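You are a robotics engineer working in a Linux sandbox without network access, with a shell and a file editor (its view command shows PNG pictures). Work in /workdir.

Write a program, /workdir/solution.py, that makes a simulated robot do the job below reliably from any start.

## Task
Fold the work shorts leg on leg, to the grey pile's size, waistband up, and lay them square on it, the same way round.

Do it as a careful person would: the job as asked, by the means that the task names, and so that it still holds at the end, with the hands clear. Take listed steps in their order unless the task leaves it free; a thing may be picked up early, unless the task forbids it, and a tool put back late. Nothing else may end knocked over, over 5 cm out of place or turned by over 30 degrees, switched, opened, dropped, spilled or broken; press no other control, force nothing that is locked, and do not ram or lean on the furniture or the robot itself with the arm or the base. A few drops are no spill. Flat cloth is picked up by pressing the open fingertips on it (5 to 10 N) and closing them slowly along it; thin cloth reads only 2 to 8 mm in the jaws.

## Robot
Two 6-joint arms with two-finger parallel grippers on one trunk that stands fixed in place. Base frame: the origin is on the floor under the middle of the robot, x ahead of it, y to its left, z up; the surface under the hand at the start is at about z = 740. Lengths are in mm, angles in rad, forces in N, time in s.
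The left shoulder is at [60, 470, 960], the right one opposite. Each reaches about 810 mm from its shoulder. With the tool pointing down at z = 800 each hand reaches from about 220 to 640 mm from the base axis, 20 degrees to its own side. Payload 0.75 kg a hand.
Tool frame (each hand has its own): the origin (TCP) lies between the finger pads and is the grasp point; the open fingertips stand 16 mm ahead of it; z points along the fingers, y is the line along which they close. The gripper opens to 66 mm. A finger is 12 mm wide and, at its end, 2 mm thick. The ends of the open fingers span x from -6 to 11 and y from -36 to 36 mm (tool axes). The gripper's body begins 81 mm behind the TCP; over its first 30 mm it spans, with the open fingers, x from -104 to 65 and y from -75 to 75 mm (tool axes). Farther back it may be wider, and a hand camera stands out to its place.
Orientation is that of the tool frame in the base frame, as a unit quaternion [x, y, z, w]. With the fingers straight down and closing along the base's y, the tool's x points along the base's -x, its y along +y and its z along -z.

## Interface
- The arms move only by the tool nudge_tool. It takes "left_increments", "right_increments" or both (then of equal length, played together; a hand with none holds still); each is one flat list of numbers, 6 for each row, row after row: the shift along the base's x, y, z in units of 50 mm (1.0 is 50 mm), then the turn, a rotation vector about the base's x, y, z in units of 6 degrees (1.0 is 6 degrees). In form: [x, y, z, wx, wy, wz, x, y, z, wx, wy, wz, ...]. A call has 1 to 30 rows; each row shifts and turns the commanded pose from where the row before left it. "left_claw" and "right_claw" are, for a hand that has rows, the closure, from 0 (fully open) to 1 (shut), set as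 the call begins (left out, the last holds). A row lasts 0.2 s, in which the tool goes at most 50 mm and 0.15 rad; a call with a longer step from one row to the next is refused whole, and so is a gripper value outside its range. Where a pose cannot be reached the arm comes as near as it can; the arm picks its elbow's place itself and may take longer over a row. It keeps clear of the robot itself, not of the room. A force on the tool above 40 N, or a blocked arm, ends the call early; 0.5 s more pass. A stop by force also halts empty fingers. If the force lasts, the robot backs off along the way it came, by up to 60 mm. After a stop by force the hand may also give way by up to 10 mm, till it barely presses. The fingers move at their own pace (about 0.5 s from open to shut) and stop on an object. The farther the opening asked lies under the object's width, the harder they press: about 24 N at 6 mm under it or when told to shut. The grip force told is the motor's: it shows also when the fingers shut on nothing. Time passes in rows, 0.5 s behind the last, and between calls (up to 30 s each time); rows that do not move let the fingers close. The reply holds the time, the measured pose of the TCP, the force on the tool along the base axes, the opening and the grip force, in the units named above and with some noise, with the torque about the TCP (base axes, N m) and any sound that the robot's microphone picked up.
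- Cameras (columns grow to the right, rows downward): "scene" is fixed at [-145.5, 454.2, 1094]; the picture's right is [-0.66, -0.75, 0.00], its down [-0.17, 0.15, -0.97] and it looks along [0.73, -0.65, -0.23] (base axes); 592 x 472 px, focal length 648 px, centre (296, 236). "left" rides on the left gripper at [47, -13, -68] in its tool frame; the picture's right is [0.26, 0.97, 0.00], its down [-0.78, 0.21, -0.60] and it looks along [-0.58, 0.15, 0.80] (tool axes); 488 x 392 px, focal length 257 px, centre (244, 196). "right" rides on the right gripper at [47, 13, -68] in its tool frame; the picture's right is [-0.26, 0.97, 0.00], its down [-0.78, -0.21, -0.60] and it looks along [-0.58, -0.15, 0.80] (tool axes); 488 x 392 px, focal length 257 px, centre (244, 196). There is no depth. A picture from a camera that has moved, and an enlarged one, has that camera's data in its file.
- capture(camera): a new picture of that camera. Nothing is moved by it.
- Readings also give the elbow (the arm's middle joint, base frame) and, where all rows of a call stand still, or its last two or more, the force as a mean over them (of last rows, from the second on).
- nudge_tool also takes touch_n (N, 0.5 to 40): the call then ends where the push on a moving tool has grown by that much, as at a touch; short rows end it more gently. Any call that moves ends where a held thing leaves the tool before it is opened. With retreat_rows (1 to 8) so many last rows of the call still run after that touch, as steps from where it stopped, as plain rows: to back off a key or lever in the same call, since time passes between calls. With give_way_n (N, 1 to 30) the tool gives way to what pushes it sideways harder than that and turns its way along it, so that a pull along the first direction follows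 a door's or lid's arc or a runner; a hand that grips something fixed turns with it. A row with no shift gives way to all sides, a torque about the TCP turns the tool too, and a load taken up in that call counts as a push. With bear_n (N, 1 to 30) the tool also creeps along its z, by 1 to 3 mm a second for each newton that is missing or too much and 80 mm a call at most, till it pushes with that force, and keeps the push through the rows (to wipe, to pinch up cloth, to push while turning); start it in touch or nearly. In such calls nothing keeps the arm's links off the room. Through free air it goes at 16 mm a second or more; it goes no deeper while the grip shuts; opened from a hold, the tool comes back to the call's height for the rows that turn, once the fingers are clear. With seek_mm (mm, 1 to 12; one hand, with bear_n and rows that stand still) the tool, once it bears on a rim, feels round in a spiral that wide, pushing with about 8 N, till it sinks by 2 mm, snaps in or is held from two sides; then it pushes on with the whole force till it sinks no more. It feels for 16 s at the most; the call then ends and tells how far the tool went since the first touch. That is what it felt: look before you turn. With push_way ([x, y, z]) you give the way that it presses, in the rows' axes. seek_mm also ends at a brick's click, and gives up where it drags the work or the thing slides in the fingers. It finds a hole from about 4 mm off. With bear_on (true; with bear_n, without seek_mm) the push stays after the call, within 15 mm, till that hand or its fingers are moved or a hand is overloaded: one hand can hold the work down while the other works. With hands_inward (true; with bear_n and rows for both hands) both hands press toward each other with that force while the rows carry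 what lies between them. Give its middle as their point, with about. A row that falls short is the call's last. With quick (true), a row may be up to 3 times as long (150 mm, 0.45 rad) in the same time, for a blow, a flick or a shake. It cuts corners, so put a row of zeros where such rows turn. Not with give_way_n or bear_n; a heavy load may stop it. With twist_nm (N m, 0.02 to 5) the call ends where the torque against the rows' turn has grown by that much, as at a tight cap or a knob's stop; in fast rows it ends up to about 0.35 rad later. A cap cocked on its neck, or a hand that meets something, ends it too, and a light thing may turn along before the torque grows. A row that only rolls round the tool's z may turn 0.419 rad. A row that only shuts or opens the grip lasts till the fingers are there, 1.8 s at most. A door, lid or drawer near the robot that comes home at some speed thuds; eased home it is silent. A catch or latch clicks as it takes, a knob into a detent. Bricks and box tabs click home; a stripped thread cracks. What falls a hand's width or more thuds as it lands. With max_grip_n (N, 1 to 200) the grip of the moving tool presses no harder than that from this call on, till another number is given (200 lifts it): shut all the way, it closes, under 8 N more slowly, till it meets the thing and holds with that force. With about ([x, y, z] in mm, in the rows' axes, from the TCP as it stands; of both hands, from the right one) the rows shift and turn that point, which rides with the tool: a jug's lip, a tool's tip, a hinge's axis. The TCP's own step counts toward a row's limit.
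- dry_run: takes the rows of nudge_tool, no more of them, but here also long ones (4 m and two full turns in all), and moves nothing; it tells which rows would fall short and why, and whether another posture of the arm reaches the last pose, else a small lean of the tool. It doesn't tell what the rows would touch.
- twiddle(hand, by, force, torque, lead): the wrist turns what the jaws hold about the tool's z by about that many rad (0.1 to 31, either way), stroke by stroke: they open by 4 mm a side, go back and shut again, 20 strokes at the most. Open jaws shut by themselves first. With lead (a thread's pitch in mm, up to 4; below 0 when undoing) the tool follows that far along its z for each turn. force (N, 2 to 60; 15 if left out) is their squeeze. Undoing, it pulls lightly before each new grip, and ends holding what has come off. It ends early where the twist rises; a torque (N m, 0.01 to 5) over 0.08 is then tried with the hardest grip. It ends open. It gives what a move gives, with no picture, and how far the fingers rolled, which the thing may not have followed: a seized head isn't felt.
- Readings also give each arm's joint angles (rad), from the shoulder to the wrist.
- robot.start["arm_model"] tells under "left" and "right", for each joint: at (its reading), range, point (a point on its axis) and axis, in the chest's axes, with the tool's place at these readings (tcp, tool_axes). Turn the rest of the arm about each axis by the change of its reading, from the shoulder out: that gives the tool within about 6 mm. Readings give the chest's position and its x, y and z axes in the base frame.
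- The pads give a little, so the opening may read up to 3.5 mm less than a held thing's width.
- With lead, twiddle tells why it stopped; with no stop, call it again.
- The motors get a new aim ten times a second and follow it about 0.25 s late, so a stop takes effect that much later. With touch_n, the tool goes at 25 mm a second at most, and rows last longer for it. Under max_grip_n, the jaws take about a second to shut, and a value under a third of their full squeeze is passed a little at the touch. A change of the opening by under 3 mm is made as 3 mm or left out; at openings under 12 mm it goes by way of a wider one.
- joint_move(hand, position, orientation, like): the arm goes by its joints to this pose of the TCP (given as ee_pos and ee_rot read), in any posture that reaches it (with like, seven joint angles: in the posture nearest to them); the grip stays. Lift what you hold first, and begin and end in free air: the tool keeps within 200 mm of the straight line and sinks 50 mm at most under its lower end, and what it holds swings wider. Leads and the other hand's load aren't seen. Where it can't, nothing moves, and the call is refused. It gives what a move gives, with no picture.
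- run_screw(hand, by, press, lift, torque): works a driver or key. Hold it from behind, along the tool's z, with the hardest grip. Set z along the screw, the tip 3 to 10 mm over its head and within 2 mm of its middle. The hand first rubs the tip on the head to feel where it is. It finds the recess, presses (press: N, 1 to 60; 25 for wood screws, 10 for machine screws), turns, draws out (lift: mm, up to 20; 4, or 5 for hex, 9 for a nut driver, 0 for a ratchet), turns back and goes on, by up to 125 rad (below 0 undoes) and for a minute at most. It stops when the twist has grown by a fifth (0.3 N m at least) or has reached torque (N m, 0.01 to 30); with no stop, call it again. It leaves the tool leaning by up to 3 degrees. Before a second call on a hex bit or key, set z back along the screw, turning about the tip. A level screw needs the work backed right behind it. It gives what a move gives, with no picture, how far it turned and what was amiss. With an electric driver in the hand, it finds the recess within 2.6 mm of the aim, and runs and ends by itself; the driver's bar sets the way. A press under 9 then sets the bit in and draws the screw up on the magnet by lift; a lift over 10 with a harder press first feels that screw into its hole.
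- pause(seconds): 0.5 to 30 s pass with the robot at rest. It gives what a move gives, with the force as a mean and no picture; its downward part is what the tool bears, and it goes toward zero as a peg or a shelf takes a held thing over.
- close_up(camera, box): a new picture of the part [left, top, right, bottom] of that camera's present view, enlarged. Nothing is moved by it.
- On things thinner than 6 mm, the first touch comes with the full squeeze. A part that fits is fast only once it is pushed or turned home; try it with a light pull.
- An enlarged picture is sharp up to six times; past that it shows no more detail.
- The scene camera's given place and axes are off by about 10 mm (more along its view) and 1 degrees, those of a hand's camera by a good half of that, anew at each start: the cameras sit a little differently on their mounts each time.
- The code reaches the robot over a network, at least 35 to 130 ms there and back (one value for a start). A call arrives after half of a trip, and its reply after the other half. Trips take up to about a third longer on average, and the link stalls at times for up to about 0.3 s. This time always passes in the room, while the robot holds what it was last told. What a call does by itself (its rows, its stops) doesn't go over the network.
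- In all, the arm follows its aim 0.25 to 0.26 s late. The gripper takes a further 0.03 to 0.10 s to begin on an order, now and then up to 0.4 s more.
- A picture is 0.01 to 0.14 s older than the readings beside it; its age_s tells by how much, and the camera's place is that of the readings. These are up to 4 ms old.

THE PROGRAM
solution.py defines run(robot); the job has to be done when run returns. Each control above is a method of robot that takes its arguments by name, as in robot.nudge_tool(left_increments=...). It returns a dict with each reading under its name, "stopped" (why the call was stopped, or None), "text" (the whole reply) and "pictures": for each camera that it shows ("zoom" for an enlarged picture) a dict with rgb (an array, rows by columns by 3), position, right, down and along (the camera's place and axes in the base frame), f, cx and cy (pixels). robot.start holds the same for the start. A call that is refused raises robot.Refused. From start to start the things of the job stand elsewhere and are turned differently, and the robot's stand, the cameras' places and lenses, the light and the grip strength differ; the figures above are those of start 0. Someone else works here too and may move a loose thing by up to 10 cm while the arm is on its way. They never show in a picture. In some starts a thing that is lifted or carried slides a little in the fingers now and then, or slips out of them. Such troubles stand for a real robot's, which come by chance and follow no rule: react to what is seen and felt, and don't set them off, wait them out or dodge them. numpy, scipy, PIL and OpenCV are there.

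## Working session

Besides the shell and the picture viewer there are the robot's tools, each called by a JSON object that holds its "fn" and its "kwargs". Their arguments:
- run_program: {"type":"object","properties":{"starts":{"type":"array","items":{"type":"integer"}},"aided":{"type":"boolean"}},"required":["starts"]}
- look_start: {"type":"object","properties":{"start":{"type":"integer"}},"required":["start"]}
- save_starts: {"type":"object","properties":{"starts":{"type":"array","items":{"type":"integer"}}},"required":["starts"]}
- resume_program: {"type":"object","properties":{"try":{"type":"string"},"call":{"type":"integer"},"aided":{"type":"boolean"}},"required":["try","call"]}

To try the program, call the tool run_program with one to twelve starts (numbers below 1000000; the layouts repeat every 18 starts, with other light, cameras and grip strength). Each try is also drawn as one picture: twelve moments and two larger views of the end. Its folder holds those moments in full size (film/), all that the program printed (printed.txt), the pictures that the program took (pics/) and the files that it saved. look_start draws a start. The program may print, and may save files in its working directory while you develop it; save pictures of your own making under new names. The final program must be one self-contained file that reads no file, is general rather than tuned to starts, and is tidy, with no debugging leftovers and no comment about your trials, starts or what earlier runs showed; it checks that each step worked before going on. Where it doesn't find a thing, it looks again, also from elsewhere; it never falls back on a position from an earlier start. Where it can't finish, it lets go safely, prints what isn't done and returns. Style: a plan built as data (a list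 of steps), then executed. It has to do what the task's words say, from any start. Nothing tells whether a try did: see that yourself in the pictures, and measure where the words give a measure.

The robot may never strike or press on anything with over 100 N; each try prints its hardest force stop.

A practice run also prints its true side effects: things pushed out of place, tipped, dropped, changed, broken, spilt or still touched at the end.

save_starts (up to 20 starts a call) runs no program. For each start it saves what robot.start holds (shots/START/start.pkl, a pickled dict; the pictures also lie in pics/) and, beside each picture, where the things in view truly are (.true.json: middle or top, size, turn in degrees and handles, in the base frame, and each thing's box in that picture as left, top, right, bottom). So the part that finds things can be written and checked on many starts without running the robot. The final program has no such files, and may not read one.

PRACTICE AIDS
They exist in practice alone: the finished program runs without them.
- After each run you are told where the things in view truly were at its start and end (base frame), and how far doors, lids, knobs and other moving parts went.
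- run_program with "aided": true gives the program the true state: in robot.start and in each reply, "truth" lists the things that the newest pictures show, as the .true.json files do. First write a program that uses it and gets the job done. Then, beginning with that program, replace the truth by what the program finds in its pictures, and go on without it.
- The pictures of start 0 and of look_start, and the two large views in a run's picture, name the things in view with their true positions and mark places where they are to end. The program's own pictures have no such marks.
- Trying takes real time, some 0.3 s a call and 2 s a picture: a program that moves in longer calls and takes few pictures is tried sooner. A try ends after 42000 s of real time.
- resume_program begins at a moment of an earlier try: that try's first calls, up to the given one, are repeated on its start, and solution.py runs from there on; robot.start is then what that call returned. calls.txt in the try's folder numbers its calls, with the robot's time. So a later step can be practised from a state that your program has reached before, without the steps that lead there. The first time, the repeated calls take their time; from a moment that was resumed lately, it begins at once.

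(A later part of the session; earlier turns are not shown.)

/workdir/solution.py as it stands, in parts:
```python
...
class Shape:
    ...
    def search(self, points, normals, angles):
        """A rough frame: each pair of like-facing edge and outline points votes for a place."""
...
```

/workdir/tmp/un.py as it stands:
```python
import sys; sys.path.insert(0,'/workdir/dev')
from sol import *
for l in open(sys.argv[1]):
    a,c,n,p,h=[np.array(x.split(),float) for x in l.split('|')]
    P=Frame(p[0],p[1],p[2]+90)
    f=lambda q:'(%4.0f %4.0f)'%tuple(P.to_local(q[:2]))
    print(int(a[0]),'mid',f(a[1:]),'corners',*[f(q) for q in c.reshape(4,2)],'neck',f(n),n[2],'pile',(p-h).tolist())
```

```bash
cd /workdir && cat > tmp/un114.txt <<'EOF'
397 376 494 782 | 474 339 503 375 529 460 531 462 | 491 649 785 | 401 475 -77 | 393 475 -87
398 426 479 783 | 526 322 551 355 575 461 580 447 | 541 634 789 | 440 461 -77 | 434 474 -89
399 348 567 782 | 445 410 471 450 499 525 502 520 | 477 713 787 | 358 538 -83 | 353 539 -94
401 374 558 785 | 487 400 522 444 522 546 530 552 | 460 733 778 | 399 537 -72 | 402 530 -87
402 338 629 782 | 381 439 450 484 486 582 486 583 | 472 776 783 | 354 602 -87 | 335 610 -88
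403 413 451 782 | 510 292 545 323 571 435 561 433 | 515 622 782 | 430 435 -76 | 415 436 -84
404 354 510 782 | 481 377 488 407 505 501 509 476 | 463 665 789 | 374 491 -73 | 341 487 -87
408 369 453 782 | 469 295 487 326 523 418 521 408 | 497 599 793 | 386 435 -79 | 374 437 -93
409 352 506 782 | 467 351 488 389 504 491 504 471 | 459 660 788 | 371 484 -76 | 336 491 -88
410 386 460 782 | 487 300 524 352 545 463 548 439 | 487 625 790 | 408 438 -70 | 398 431 -85
412 413 477 782 | 516 323 533 356 574 467 577 449 | 528 637 788 | 437 462 -73 | 422 450 -87
413 404 565 782 | 495 400 538 450 568 559 564 546 | 511 734 793 | 426 544 -73 | 422 536 -89
EOF
python3 tmp/un.py tmp/un114.txt; cat runs/114_*/printed.txt; python3 tmp/meas.py 114 tmp/un114.txt | cut -c1-16; cmp solution.py dev/sol.py
```

```text
397 mid ( -20   24) corners (  41 -149) (  77 -120) ( 121  -43) ( 124  -42) neck ( 127  149) 785.0 pile [8.0, 0.0, 10.0]
398 mid ( -10   21) corners (  53 -155) (  84 -128) ( 132  -30) ( 133  -45) neck ( 137  146) 789.0 pile [6.0, -13.0, 12.0]
399 mid (  -6   30) corners (  71 -138) ( 101 -101) ( 138  -30) ( 141  -35) neck ( 139  159) 787.0 pile [5.0, -1.0, 11.0]
401 mid ( -17   28) corners (  41 -157) (  88 -126) ( 120  -29) ( 129  -26) neck ( 119  168) 778.0 pile [-3.0, 7.0, 15.0]
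402 mid ( -15   28) corners (  18 -164) (  90 -123) ( 131  -27) ( 131  -26) neck ( 127  168) 783.0 pile [19.0, -8.0, 1.0]
403 mid ( -13   20) corners (  43 -158) (  84 -136) ( 137  -34) ( 127  -34) neck ( 128  161) 782.0 pile [15.0, -1.0, 8.0]
404 mid ( -14   24) corners (  69 -140) (  84 -114) ( 128  -29) ( 125  -54) neck ( 136  140) 789.0 pile [33.0, 4.0, 14.0]
408 mid ( -13   21) corners (  55 -153) (  78 -126) ( 131  -43) ( 127  -52) neck ( 140  140) 793.0 pile [12.0, -2.0, 14.0]
409 mid ( -13   26) corners (  61 -152) (  91 -120) ( 131  -25) ( 126  -45) neck ( 128  149) 788.0 pile [35.0, -7.0, 12.0]
410 mid ( -13   28) corners (  27 -157) (  80 -120) ( 137  -23) ( 132  -47) neck ( 138  149) 790.0 pile [10.0, 7.0, 15.0]
412 mid ( -19   21) corners (  35 -156) (  61 -129) ( 132  -35) ( 130  -53) neck ( 138  141) 788.0 pile [15.0, 12.0, 14.0]
413 mid ( -15   27) corners (  24 -158) (  80 -123) ( 140  -27) ( 133  -38) neck ( 137  157) 793.0 pile [4.0, 8.0, 16.0]
397 seen x -149.
398 seen x -132.
399 seen x -126.
401 seen x -138.
402 seen x -160.
403 seen x -133.
404 seen x -132.
408 seen x -134.
409 seen x -129.
410 seen x -141.
412 seen x -142.
413 seen x -137.
```

View /workdir/tmp/m3.png

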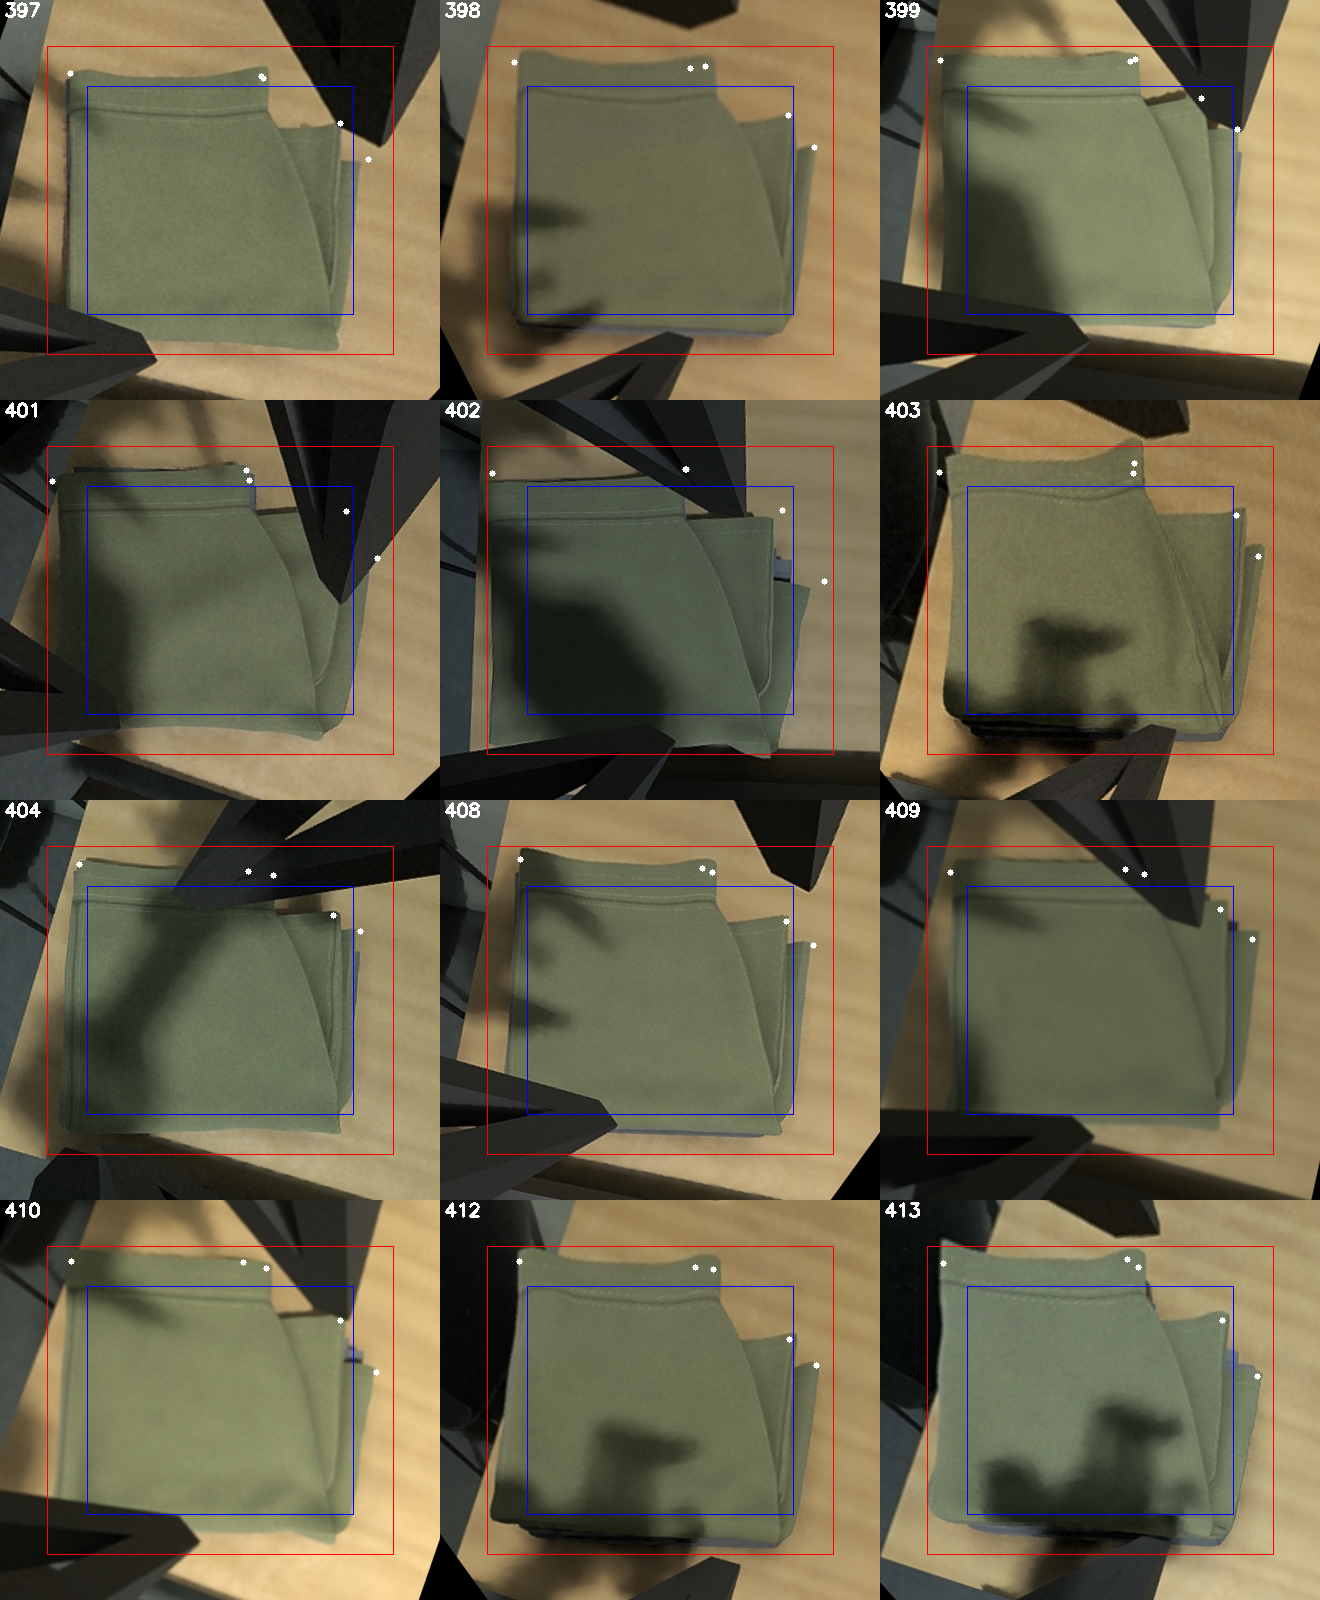

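```bash
cd /workdir && python3 - <<'EOF'
import ast,re
s=open('solution.py').read(); t=ast.parse(s)
names=set()
for n in ast.walk(t):
    if isinstance(n,(ast.FunctionDef,ast.ClassDef)): names.add(n.name)
    if isinstance(n,ast.Name) and isinstance(n.ctx,ast.Store): names.add(n.id)
    if isinstance(n,ast.alias): names.add(n.asname or n.name)
print('used once:',[n for n in names if len(re.findall(r'\b%s\b'%re.escape(n),s))<2])
print([l.strip() for l in s.split('\n') if re.search(r'print\(|open\(|truth|trial|debug|pickle',l)]); print(max(map(len,s.split('\n'))),s.count('\n'))
EOF
```

```text
used once: []
['print("Not done: the shorts lie on the pile, but not square within its edges.")', 'print(f"Stopped: {trouble}. Not done:", "; ".join(name for name, _ in PLAN[number:]))']
120 1260
```

{"fn": "run_program", "kwargs": {"starts": [414,418,420,421,422,423,424,425,427,429,432,436]}}

```text
start 414: the program ran to its end; ended at 334 s after 205 calls; force stops 0; side effects: none; picture: runs/115_start414/film.png
truly, at the start (base frame, mm): work shorts middle [423.0, 0.0, 743.0], its own corners (two of the hem, then the upper outer ends) [[185.0, -317.0, 746.0], [185.0, 317.0, 746.0], [665.0, 198.0, 747.0], [664.0, -195.0, 750.0]], the middle of its top edge [665.0, 0.0, 743.0], 100% lying open; scrap tray middle [280.0, -420.0, 756.0], turned -90.0 degrees
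truly, at the end (base frame, mm): work shorts middle [381.0, 506.0, 782.0], its own corners (two of the hem, then the upper outer ends) [[471.0, 346.0, 774.0], [493.0, 373.0, 787.0], [522.0, 458.0, 773.0], [542.0, 465.0, 790.0]], the middle of its top edge [510.0, 651.0, 774.0], 31% lying open; folded shorts middle [407.0, 489.0, 764.0], turned -79.0 degrees; scrap tray middle [280.0, -420.0, 756.0], turned -90.0 degrees; folded shorts middle [403.0, 487.0, 748.0], turned -79.0 degrees; worn gear middle [305.0, -560.0, 782.0], turned -90.0 degrees; ratchet cover middle [305.0, -573.0, 780.0], turned -90.0 degrees; worn pawl middle [305.0, -592.0, 778.0], turned -90.0 degrees; new gear middle [500.0, -530.0, 765.0], turned -70.0 degrees

start 418: the program ran to its end; ended at 351 s after 208 calls; force stops 0; side effects: none; picture: runs/115_start418/film.png
truly, at the start (base frame, mm): work shorts middle [473.0, 50.0, 743.0], its own corners (two of the hem, then the upper outer ends) [[235.0, -267.0, 746.0], [235.0, 367.0, 746.0], [715.0, 248.0, 747.0], [714.0, -145.0, 750.0]], the middle of its top edge [715.0, 50.0, 743.0], 100% lying open; folded shorts middle [501.0, 531.0, 764.0], turned -90.0 degrees; folded shorts middle [495.0, 536.0, 748.0], turned -92.0 degrees; scrap tray middle [330.0, -370.0, 756.0], turned -90.0 degrees
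truly, at the end (base frame, mm): work shorts middle [477.0, 542.0, 782.0], its own corners (two of the hem, then the upper outer ends) [[564.0, 373.0, 774.0], [607.0, 410.0, 783.0], [635.0, 520.0, 776.0], [636.0, 528.0, 794.0]], the middle of its top edge [585.0, 712.0, 771.0], 32% lying open; worn gear middle [355.0, -510.0, 782.0], turned -90.0 degrees; ratchet cover middle [355.0, -523.0, 780.0], turned -90.0 degrees; scrap tray middle [330.0, -370.0, 756.0], turned -90.0 degrees; worn pawl middle [355.0, -542.0, 778.0], turned -90.0 degrees; folded shorts middle [499.0, 517.0, 764.0], turned -78.0 degrees; folded shorts middle [495.0, 515.0, 748.0], turned -78.0 degrees; new gear middle [550.0, -480.0, 765.0], turned -70.0 degrees; new pawl middle [519.0, -569.0, 761.0], turned -55.0 degrees

start 420: the program ran to its end; ended at 357 s after 217 calls; force stops 0; side effects: none; picture: runs/115_start420/film.png
truly, at the start (base frame, mm): work shorts middle [423.0, 100.0, 743.0], its own corners (two of the hem, then the upper outer ends) [[185.0, -217.0, 746.0], [185.0, 417.0, 746.0], [665.0, 298.0, 747.0], [664.0, -95.0, 750.0]], the middle of its top edge [665.0, 100.0, 743.0], 100% lying open; scrap tray middle [280.0, -320.0, 756.0], turned -90.0 degrees; folded shorts middle [335.0, 610.0, 764.0], turned -88.0 degrees; folded shorts middle [329.0, 616.0, 748.0], turned -91.0 degrees
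truly, at the end (base frame, mm): work shorts middle [331.0, 635.0, 783.0], its own corners (two of the hem, then the upper outer ends) [[376.0, 457.0, 773.0], [423.0, 482.0, 785.0], [467.0, 573.0, 773.0], [480.0, 577.0, 798.0]], the middle of its top edge [479.0, 770.0, 779.0], 31% lying open; ratchet cover middle [305.0, -473.0, 780.0], turned -90.0 degrees; worn gear middle [305.0, -460.0, 782.0], turned -90.0 degrees; worn pawl middle [305.0, -492.0, 778.0], turned -90.0 degrees; scrap tray middle [280.0, -320.0, 756.0], turned -90.0 degrees; folded shorts middle [352.0, 611.0, 764.0], turned -88.0 degrees; new gear middle [500.0, -430.0, 765.0], turned -70.0 degrees; new pawl middle [469.0, -519.0, 761.0], turned -55.0 degrees; leaflet middle [711.0, -523.0, 873.0], turned -90.0 degrees

start 421: the program ran to its end; ended at 341 s after 198 calls; force stops 0; side effects: none; picture: runs/115_start421/film.png
truly, at the start (base frame, mm): work shorts middle [473.0, -50.0, 743.0], its own corners (two of the hem, then the upper outer ends) [[235.0, -367.0, 746.0], [235.0, 267.0, 746.0], [715.0, 148.0, 747.0], [714.0, -245.0, 750.0]], the middle of its top edge [715.0, -50.0, 743.0], 100% lying open; folded shorts middle [415.0, 436.0, 764.0], turned -84.0 degrees; folded shorts middle [408.0, 441.0, 748.0], turned -86.0 degrees; scrap tray middle [330.0, -470.0, 756.0], turned -90.0 degrees
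truly, at the end (base frame, mm): work shorts middle [413.0, 461.0, 782.0], its own corners (two of the hem, then the upper outer ends) [[542.0, 332.0, 772.0], [557.0, 351.0, 782.0], [573.0, 454.0, 774.0], [569.0, 458.0, 796.0]], the middle of its top edge [502.0, 637.0, 781.0], 31% lying open; folded shorts middle [426.0, 437.0, 764.0], turned -70.0 degrees; scrap tray middle [330.0, -470.0, 756.0], turned -90.0 degrees; folded shorts middle [419.0, 434.0, 748.0], turned -71.0 degrees; worn gear middle [355.0, -610.0, 782.0], turned -90.0 degrees; ratchet cover middle [355.0, -623.0, 780.0], turned -90.0 degrees; worn pawl middle [355.0, -642.0, 778.0], turned -90.0 degrees; new gear middle [550.0, -580.0, 765.0], turned -70.0 degrees; new pawl middle [519.0, -669.0, 761.0], turned -55.0 degrees

start 422: the program ran to its end; ended at 336 s after 198 calls; force stops 0; side effects: none; picture: runs/115_start422/film.png
truly, at the start (base frame, mm): work shorts middle [423.0, 0.0, 743.0], its own corners (two of the hem, then the upper outer ends) [[185.0, -317.0, 746.0], [185.0, 317.0, 746.0], [665.0, 198.0, 747.0], [664.0, -195.0, 750.0]], the middle of its top edge [665.0, 0.0, 743.0], 100% lying open; scrap tray middle [280.0, -420.0, 756.0], turned -90.0 degrees; folded shorts middle [341.0, 487.0, 764.0], turned -87.0 degrees; new gear middle [500.0, -530.0, 765.0], turned -70.0 degrees; worn gear middle [305.0, -560.0, 782.0], turned -90.0 degrees; ratchet cover middle [305.0, -573.0, 780.0], turned -90.0 degrees
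truly, at the end (base frame, mm): work shorts middle [359.0, 513.0, 782.0], its own corners (two of the hem, then the upper outer ends) [[468.0, 360.0, 774.0], [503.0, 423.0, 784.0], [517.0, 505.0, 774.0], [519.0, 484.0, 781.0]], the middle of its top edge [466.0, 670.0, 800.0], 32% lying open; folded shorts middle [379.0, 491.0, 764.0], turned -73.0 degrees; scrap tray middle [280.0, -420.0, 756.0], turned -90.0 degrees; worn gear middle [305.0, -560.0, 782.0], turned -90.0 degrees; ratchet cover middle [305.0, -573.0, 780.0], turned -90.0 degrees; worn pawl middle [305.0, -592.0, 778.0], turned -90.0 degrees; new gear middle [500.0, -530.0, 765.0], turned -70.0 degrees; new pawl middle [469.0, -619.0, 761.0], turned -55.0 degrees

start 423: the program ran to its end; ended at 315 s after 201 calls; force stops 0; side effects: none; picture: runs/115_start423/film.png
truly, at the start (base frame, mm): work shorts middle [473.0, -50.0, 743.0], its own corners (two of the hem, then the upper outer ends) [[235.0, -367.0, 746.0], [235.0, 267.0, 746.0], [715.0, 148.0, 747.0], [714.0, -245.0, 750.0]], the middle of its top edge [715.0, -50.0, 743.0], 100% lying open; scrap tray middle [330.0, -470.0, 756.0], turned -90.0 degrees
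truly, at the end (base frame, mm): work shorts middle [368.0, 473.0, 782.0], its own corners (two of the hem, then the upper outer ends) [[485.0, 327.0, 776.0], [499.0, 354.0, 783.0], [525.0, 462.0, 772.0], [529.0, 446.0, 785.0]], the middle of its top edge [479.0, 634.0, 786.0], 32% lying open; scrap tray middle [330.0, -470.0, 756.0], turned -90.0 degrees; worn gear middle [355.0, -610.0, 782.0], turned -90.0 degrees; ratchet cover middle [355.0, -623.0, 780.0], turned -90.0 degrees; worn pawl middle [355.0, -642.0, 778.0], turned -90.0 degrees; new gear middle [550.0, -580.0, 765.0], turned -70.0 degrees

start 424: the program ran to its end; ended at 337 s after 207 calls; force stops 0; side effects: none; picture: runs/115_start424/film.png
truly, at the start (base frame, mm): work shorts middle [423.0, 0.0, 743.0], its own corners (two of the hem, then the upper outer ends) [[185.0, -317.0, 746.0], [185.0, 317.0, 746.0], [665.0, 198.0, 747.0], [664.0, -195.0, 750.0]], the middle of its top edge [665.0, 0.0, 743.0], 100% lying open; scrap tray middle [280.0, -420.0, 756.0], turned -90.0 degrees
truly, at the end (base frame, mm): work shorts middle [352.0, 518.0, 782.0], its own corners (two of the hem, then the upper outer ends) [[426.0, 344.0, 774.0], [486.0, 407.0, 783.0], [510.0, 484.0, 774.0], [511.0, 484.0, 794.0]], the middle of its top edge [474.0, 674.0, 786.0], 32% lying open; folded shorts middle [370.0, 489.0, 764.0], turned -80.0 degrees; folded shorts middle [365.0, 487.0, 748.0], turned -81.0 degrees; scrap tray middle [280.0, -420.0, 756.0], turned -90.0 degrees; worn gear middle [305.0, -560.0, 782.0], turned -90.0 degrees; ratchet cover middle [305.0, -573.0, 780.0], turned -90.0 degrees; worn pawl middle [305.0, -592.0, 778.0], turned -90.0 degrees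; new gear middle [500.0, -530.0, 765.0], turned -70.0 degrees; new pawl middle [469.0, -619.0, 761.0], turned -55.0 degrees

start 425: the program ran to its end; ended at 337 s after 205 calls; force stops 0; side effects: none; picture: runs/115_start425/film.png
truly, at the start (base frame, mm): work shorts middle [423.0, 0.0, 743.0], its own corners (two of the hem, then the upper outer ends) [[185.0, -317.0, 746.0], [185.0, 317.0, 746.0], [665.0, 198.0, 747.0], [664.0, -195.0, 750.0]], the middle of its top edge [665.0, 0.0, 743.0], 100% lying open; scrap tray middle [280.0, -420.0, 756.0], turned -90.0 degrees
truly, at the end (base frame, mm): work shorts middle [343.0, 538.0, 782.0], its own corners (two of the hem, then the upper outer ends) [[445.0, 371.0, 774.0], [471.0, 411.0, 784.0], [495.0, 536.0, 773.0], [500.0, 515.0, 784.0]], the middle of its top edge [445.0, 701.0, 797.0], 32% lying open; folded shorts middle [361.0, 510.0, 764.0], turned -78.0 degrees; scrap tray middle [280.0, -420.0, 756.0], turned -90.0 degrees; folded shorts middle [356.0, 509.0, 748.0], turned -77.0 degrees; worn gear middle [305.0, -560.0, 782.0], turned -90.0 degrees; ratchet cover middle [305.0, -573.0, 780.0], turned -90.0 degrees; worn pawl middle [305.0, -592.0, 778.0], turned -90.0 degrees; new gear middle [500.0, -530.0, 765.0], turned -70.0 degrees; new pawl middle [469.0, -619.0, 761.0], turned -55.0 degrees

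start 427: the program ran to its end; ended at 358 s after 213 calls; force stops 0; side effects: none; picture: runs/115_start427/film.png
truly, at the start (base frame, mm): work shorts middle [423.0, 0.0, 743.0], its own corners (two of the hem, then the upper outer ends) [[185.0, -317.0, 746.0], [185.0, 317.0, 746.0], [665.0, 198.0, 747.0], [664.0, -195.0, 750.0]], the middle of its top edge [665.0, 0.0, 743.0], 100% lying open; scrap tray middle [280.0, -420.0, 756.0], turned -90.0 degrees
truly, at the end (base frame, mm): work shorts middle [336.0, 499.0, 783.0], its own corners (two of the hem, then the upper outer ends) [[433.0, 350.0, 775.0], [460.0, 382.0, 786.0], [482.0, 462.0, 773.0], [498.0, 465.0, 791.0]], the middle of its top edge [460.0, 649.0, 780.0], 31% lying open; folded shorts middle [359.0, 487.0, 764.0], turned -77.0 degrees; folded shorts middle [360.0, 487.0, 748.0], turned -77.0 degrees; scrap tray middle [280.0, -420.0, 756.0], turned -90.0 degrees; worn gear middle [305.0, -560.0, 782.0], turned -90.0 degrees; ratchet cover middle [305.0, -573.0, 780.0], turned -90.0 degrees; worn pawl middle [305.0, -592.0, 778.0], turned -90.0 degrees; new gear middle [500.0, -530.0, 765.0], turned -70.0 degrees

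start 429: the program ran to its end; ended at 330 s after 204 calls; force stops 0; side effects: none; picture: runs/115_start429/film.png
truly, at the start (base frame, mm): work shorts middle [423.0, 0.0, 743.0], its own corners (two of the hem, then the upper outer ends) [[185.0, -317.0, 746.0], [185.0, 317.0, 746.0], [665.0, 198.0, 747.0], [664.0, -195.0, 750.0]], the middle of its top edge [665.0, 0.0, 743.0], 100% lying open; scrap tray middle [280.0, -420.0, 756.0], turned -90.0 degrees; new gear middle [500.0, -530.0, 765.0], turned -70.0 degrees
truly, at the end (base frame, mm): work shorts middle [406.0, 515.0, 782.0], its own corners (two of the hem, then the upper outer ends) [[538.0, 377.0, 779.0], [554.0, 428.0, 782.0], [547.0, 495.0, 773.0], [563.0, 494.0, 791.0]], the middle of its top edge [502.0, 678.0, 787.0], 31% lying open; folded shorts middle [430.0, 503.0, 764.0], turned -70.0 degrees; scrap tray middle [280.0, -420.0, 756.0], turned -90.0 degrees; folded shorts middle [424.0, 500.0, 748.0], turned -70.0 degrees; worn gear middle [305.0, -560.0, 782.0], turned -90.0 degrees; ratchet cover middle [305.0, -573.0, 780.0], turned -90.0 degrees; worn pawl middle [305.0, -592.0, 778.0], turned -90.0 degrees; new gear middle [500.0, -530.0, 765.0], turned -70.0 degrees

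start 432: the program ran to its end; ended at 337 s after 210 calls; force stops 0; side effects: none; picture: runs/115_start432/film.png
truly, at the start (base frame, mm): work shorts middle [423.0, 0.0, 743.0], its own corners (two of the hem, then the upper outer ends) [[185.0, -317.0, 746.0], [185.0, 317.0, 746.0], [665.0, 198.0, 747.0], [664.0, -195.0, 750.0]], the middle of its top edge [665.0, 0.0, 743.0], 100% lying open; scrap tray middle [280.0, -420.0, 756.0], turned -90.0 degrees; folded shorts middle [407.0, 490.0, 764.0], turned -92.0 degrees; new gear middle [500.0, -530.0, 765.0], turned -70.0 degrees
truly, at the end (base frame, mm): work shorts middle [396.0, 521.0, 782.0], its own corners (two of the hem, then the upper outer ends) [[510.0, 375.0, 776.0], [524.0, 402.0, 784.0], [553.0, 508.0, 770.0], [554.0, 485.0, 781.0]], the middle of its top edge [511.0, 677.0, 790.0], 31% lying open; folded shorts middle [411.0, 497.0, 764.0], turned -77.0 degrees; scrap tray middle [280.0, -420.0, 756.0], turned -90.0 degrees; folded shorts middle [406.0, 494.0, 748.0], turned -78.0 degrees; worn gear middle [305.0, -560.0, 782.0], turned -90.0 degrees; ratchet cover middle [305.0, -573.0, 780.0], turned -90.0 degrees; worn pawl middle [305.0, -592.0, 778.0], turned -90.0 degrees; new gear middle [500.0, -530.0, 765.0], turned -70.0 degrees

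start 436: the program ran to its end; ended at 344 s after 203 calls; force stops 0; side effects: none; picture: runs/115_start436/film.png
truly, at the start (base frame, mm): work shorts middle [473.0, 50.0, 743.0], its own corners (two of the hem, then the upper outer ends) [[235.0, -267.0, 746.0], [235.0, 367.0, 746.0], [715.0, 248.0, 747.0], [714.0, -145.0, 750.0]], the middle of its top edge [715.0, 50.0, 743.0], 100% lying open; scrap tray middle [330.0, -370.0, 756.0], turned -90.0 degrees; worn gear middle [355.0, -510.0, 782.0], turned -90.0 degrees; folded shorts middle [501.0, 531.0, 764.0], turned -90.0 degrees; new gear middle [550.0, -480.0, 765.0], turned -70.0 degrees; ratchet cover middle [355.0, -523.0, 780.0], turned -90.0 degrees
truly, at the end (base frame, mm): work shorts middle [475.0, 549.0, 783.0], its own corners (two of the hem, then the upper outer ends) [[542.0, 383.0, 772.0], [589.0, 413.0, 782.0], [635.0, 521.0, 773.0], [638.0, 520.0, 795.0]], the middle of its top edge [602.0, 710.0, 785.0], 32% lying open; worn gear middle [355.0, -510.0, 782.0], turned -90.0 degrees; scrap tray middle [330.0, -370.0, 756.0], turned -90.0 degrees; ratchet cover middle [355.0, -523.0, 780.0], turned -90.0 degrees; worn pawl middle [355.0, -542.0, 778.0], turned -90.0 degrees; folded shorts middle [500.0, 536.0, 764.0], turned -77.0 degrees; folded shorts middle [493.0, 534.0, 748.0], turned -77.0 degrees; new gear middle [550.0, -480.0, 765.0], turned -70.0 degrees; new pawl middle [519.0, -569.0, 761.0], turned -55.0 degrees
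```

```bash
cd /workdir && cat > tmp/un115.txt <<'EOF'
414 381 506 782 | 471 346 493 373 522 458 542 465 | 510 651 774 | 407 489 -79 | 407 490 -92
418 477 542 782 | 564 373 607 410 635 520 636 528 | 585 712 771 | 499 517 -78 | 501 531 -90
420 331 635 783 | 376 457 423 482 467 573 480 577 | 479 770 779 | 352 611 -88 | 335 610 -88
421 413 461 782 | 542 332 557 351 573 454 569 458 | 502 637 781 | 426 437 -70 | 415 436 -84
422 359 513 782 | 468 360 503 423 517 505 519 484 | 466 670 800 | 379 491 -73 | 341 487 -87
423 368 473 782 | 485 327 499 354 525 462 529 446 | 479 634 786 | 387 452 -73 | 382 453 -88
424 352 518 782 | 426 344 486 407 510 484 511 484 | 474 674 786 | 370 489 -80 | 370 494 -94
425 343 538 782 | 445 371 471 411 495 536 500 515 | 445 701 797 | 361 510 -78 | 357 505 -90
427 336 499 783 | 433 350 460 382 482 462 498 465 | 460 649 780 | 359 487 -77 | 336 491 -88
429 406 515 782 | 538 377 554 428 547 495 563 494 | 502 678 787 | 430 503 -70 | 427 501 -84
432 396 521 782 | 510 375 524 402 553 508 554 485 | 511 677 790 | 411 497 -77 | 407 490 -92
436 475 549 783 | 542 383 589 413 635 521 638 520 | 602 710 785 | 500 536 -77 | 501 531 -90
EOF
cat tmp/un.py; python3 tmp/un.py tmp/un115.txt; python3 tmp/meas.py 115 tmp/un115.txt; cmp solution.py dev/sol.py && echo same; cat tmp/meas.py
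```

```text
import sys; sys.path.insert(0,'/workdir/dev')
from sol import *
for l in open(sys.argv[1]):
    a,c,n,p,h=[np.array(x.split(),float) for x in l.split('|')]
    P=Frame(p[0],p[1],p[2]+90)
    f=lambda q:'(%4.0f %4.0f)'%tuple(P.to_local(q[:2]))
    print(int(a[0]),'mid',f(a[1:]),'corners',*[f(q) for q in c.reshape(4,2)],'neck',f(n),n[2],'pile',(p-h).tolist())
414 mid ( -22   22) corners (  36 -153) (  62 -130) ( 107  -52) ( 128  -49) neck ( 132  139) 774.0 pile [0.0, -1.0, 13.0]
418 mid ( -16   29) corners (  34 -154) (  83 -127) ( 134  -25) ( 136  -18) neck ( 125  173) 771.0 pile [-2.0, -14.0, 12.0]
420 mid ( -20   25) corners (  19 -155) (  66 -131) ( 114  -42) ( 127  -38) neck ( 132  154) 779.0 pile [17.0, 1.0, 0.0]
421 mid (  -4   27) corners (  73 -138) (  94 -126) ( 144  -34) ( 142  -29) neck ( 140  162) 781.0 pile [11.0, 1.0, 14.0]
422 mid ( -13   27) corners (  47 -151) (  99 -101) ( 136  -27) ( 132  -48) neck ( 136  146) 800.0 pile [38.0, 4.0, 14.0]
423 mid ( -12   26) corners (  57 -148) (  78 -126) ( 135  -31) ( 134  -47) neck ( 141  147) 786.0 pile [5.0, -1.0, 15.0]
424 mid ( -13   32) corners (  30 -153) ( 100 -101) ( 137  -29) ( 138  -29) neck ( 135  164) 786.0 pile [0.0, -5.0, 14.0]
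425 mid ( -12   31) corners (  53 -153) (  87 -120) ( 136   -2) ( 137  -24) neck ( 122  169) 797.0 pile [4.0, 5.0, 12.0]
427 mid ( -20   17) corners (  41 -150) (  75 -125) ( 114  -52) ( 130  -53) neck ( 135  135) 780.0 pile [23.0, -4.0, 11.0]
429 mid ( -18   19) corners (  58 -155) (  91 -113) ( 107  -48) ( 122  -54) neck ( 128  140) 787.0 pile [3.0, 2.0, 14.0]
432 mid (  -9   27) corners (  69 -141) (  89 -118) ( 141  -21) ( 137  -44) neck ( 138  153) 790.0 pile [4.0, 7.0, 15.0]
436 mid ( -21   18) corners (   7 -159) (  59 -140) ( 128  -45) ( 131  -47) neck ( 139  147) 785.0 pile [-1.0, 5.0, 13.0]
414 seen x -145..136 y -143..171 | true xmax 132 ymin -153 neck y 139
418 seen x -136..140 y -149..163 | true xmax 136 ymin -154 neck y 173
420 seen x -159..173 y -139..176 | true xmax 132 ymin -155 neck y 154
421 seen x -122..163 y -140..159 | true xmax 144 ymin -138 neck y 162
422 seen x -137..155 y -147..192 | true xmax 136 ymin -151 neck y 146
423 seen x -135..189 y -146..176 | true xmax 141 ymin -148 neck y 147
424 seen x -141..141 y -145..162 | true xmax 138 ymin -153 neck y 164
425 seen x -127..145 y -149..176 | true xmax 137 ymin -153 neck y 169
427 seen x -133..152 y -151..198 | true xmax 135 ymin -150 neck y 135
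429 seen x -150..124 y -144..160 | true xmax 128 ymin -155 neck y 140
432 seen x -131..138 y -137..169 | true xmax 141 ymin -141 neck y 153
436 seen x -146..152 y -158..180 | true xmax 139 ymin -159 neck y 147
same
import sys,glob,json,re,ast; sys.path.insert(0,'/workdir/dev')
from sol import *
from PIL import Image
def view(f):
    hand='left' if 'left' in f else 'right'
    p=json.load(open(f[:-3]+'json')); p['rgb']=np.array(Image.open(f).convert('RGB'))
    off,m=camera_mount(hand); R=Rotation.from_matrix(np.c_[p['right'],p['down'],p['along']]@m.T)
    q=solve_joints(hand,np.array(p['position'])-R.apply(off),R)[0]; s=SIDE[hand]
    return View(hand,p,{hand+'_ee_rot':R.as_quat(),hand+'_joint angles':[s*q[0],q[1],0,q[2],s*q[3],q[4],s*q[5]]})
def measure(d,P,truth):
    fs=[f for f in sorted(glob.glob(d+'/pics/*.png')) if 'scene' not in f and '/000_' not in f]
    V=[view(f) for f in fs[:10]]; T={h:wood_tint([v for v in V if v.hand==h]) for h in HANDS}
    E=calibrate(V,T)[0][LEFT]; v=view(fs[-1])
    b=v.border(FOLDED_SHORTS,T[LEFT]); pts=P.to_local(v.edge(b,786,E)[0]); pts=pts[(abs(pts)<200).all(1)]
    pix=np.array([[100,80],[400,80],[400,300],[100,300.]]); L=P.to_local(v.on_plane(pix,786,E))
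    toim=lambda L:np.c_[220-L[:,1],200-L[:,0]]
    H=cv2.getPerspectiveTransform((pix-.5).astype('f4'),toim(L).astype('f4'))
    im=cv2.warpPerspective(v.rgb,H,(440,400))
    for hx,hy,c in((154,173,(255,0,0)),(114,133,(0,0,255))): cv2.rectangle(im,(220-hy,200-hx),(220+hy,200+hx),c,1)
    for p in toim(np.array(truth)): cv2.circle(im,tuple(int(x) for x in p),3,(255,255,255),-1)
    cv2.putText(im,d.split('start')[1],(4,16),0,.6,(255,255,255),2)
    lo,hi=np.percentile(pts,1,axis=0),np.percentile(pts,99,axis=0)
    return im,np.array([lo[0],hi[0],lo[1],hi[1]])
run=sys.argv[1]; ims=[]; D=[]
if len(sys.argv)>2:
    for l in open(sys.argv[2]):
        a,c,n,p,h=[np.array(x.split(),float) for x in l.split('|')]; P=Frame(p[0],p[1],p[2]+90)
        t=P.to_local(np.r_[c.reshape(4,2),[n[:2]]]); im,e=measure('runs/%s_start%d'%(run,a[0]),P,t); ims.append(im)
        print(int(a[0]),'seen x %.0f..%.0f y %.0f..%.0f'%tuple(e),'| true xmax %.0f ymin %.0f neck y %.0f'%(t[:,0].max(),t[:,1].min(),t[4,1]))
else:
    for d in sorted(glob.glob('runs/%s_*'%run)):
        L=open(d+'/log.txt').read(); m=re.findall(r'INPILE END corners (\[.*\]) own (\[.*\]) neck (\[.*\]) top',L)[-1]
        p=ast.literal_eval(re.findall(r'TRUTH.*piles (\[.*\])',L)[-1])[0]
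        t=np.vstack([np.array(ast.literal_eval(x),float) for x in m]); im,e=measure(d,Frame(*p),t); ims.append(im)
        tr=np.array([t[:,0].min(),t[:,0].max(),t[:,1].min(),t[:,1].max()]); D.append(e-tr); print(d[-4:],tr,(e-tr).round())
    print(np.mean(D,0).round(1),np.std(D,0).round(1))
ims+=[ims[0]*0]*(-len(ims)%3)
Image.fromarray(np.vstack([np.hstack(ims[i:i+3]) for i in range(0,len(ims),3)])).save('tmp/m3.png')
```

View /workdir/tmp/m3.png

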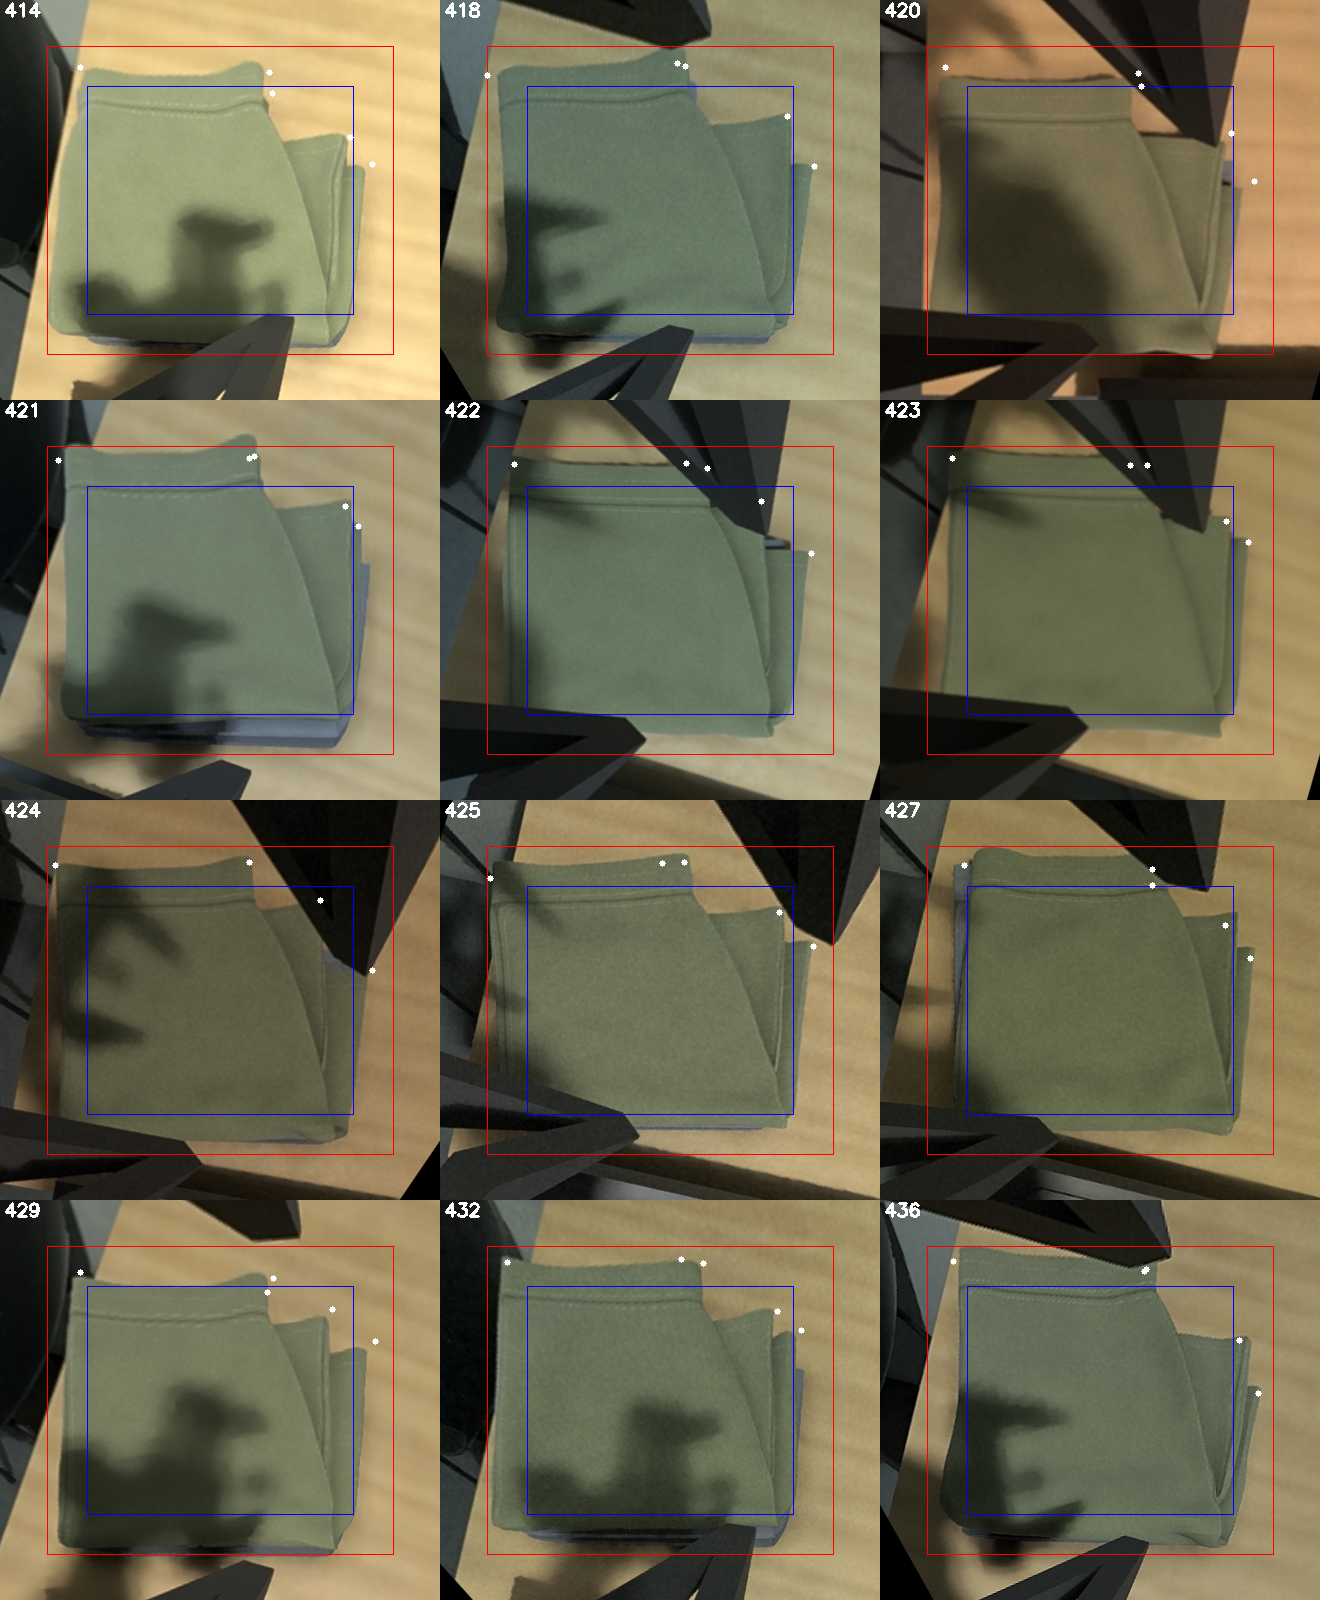

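```bash
cd /workdir && ls runs/115_start423 runs/115_start423/film; ls runs/115_start423/pics | tail; ls runs | tail -30
```

```text
runs/115_start423:
calls.txt
film
film.png
pics
printed.txt
solution.py

runs/115_start423/film:
00_0s.png
01_20s.png
02_45s.png
03_62s.png
04_80s.png
05_99s.png
06_126s.png
07_152s.png
08_181s.png
09_217s.png
10_270s.png
11_315s.png
172_right.json
172_right.png
212_left.json
212_left.png
214_left.json
214_left.png
224_left.json
224_left.png
233_left.json
233_left.png
111_start380
111_start384
111_start385
111_start395
112_start1286
113_start1286
114_start397
114_start398
114_start399
114_start401
114_start402
114_start403
114_start404
114_start408
114_start409
114_start410
114_start412
114_start413
115_start414
115_start418
115_start420
115_start421
115_start422
115_start423
115_start424
115_start425
115_start427
115_start429
115_start432
115_start436
```

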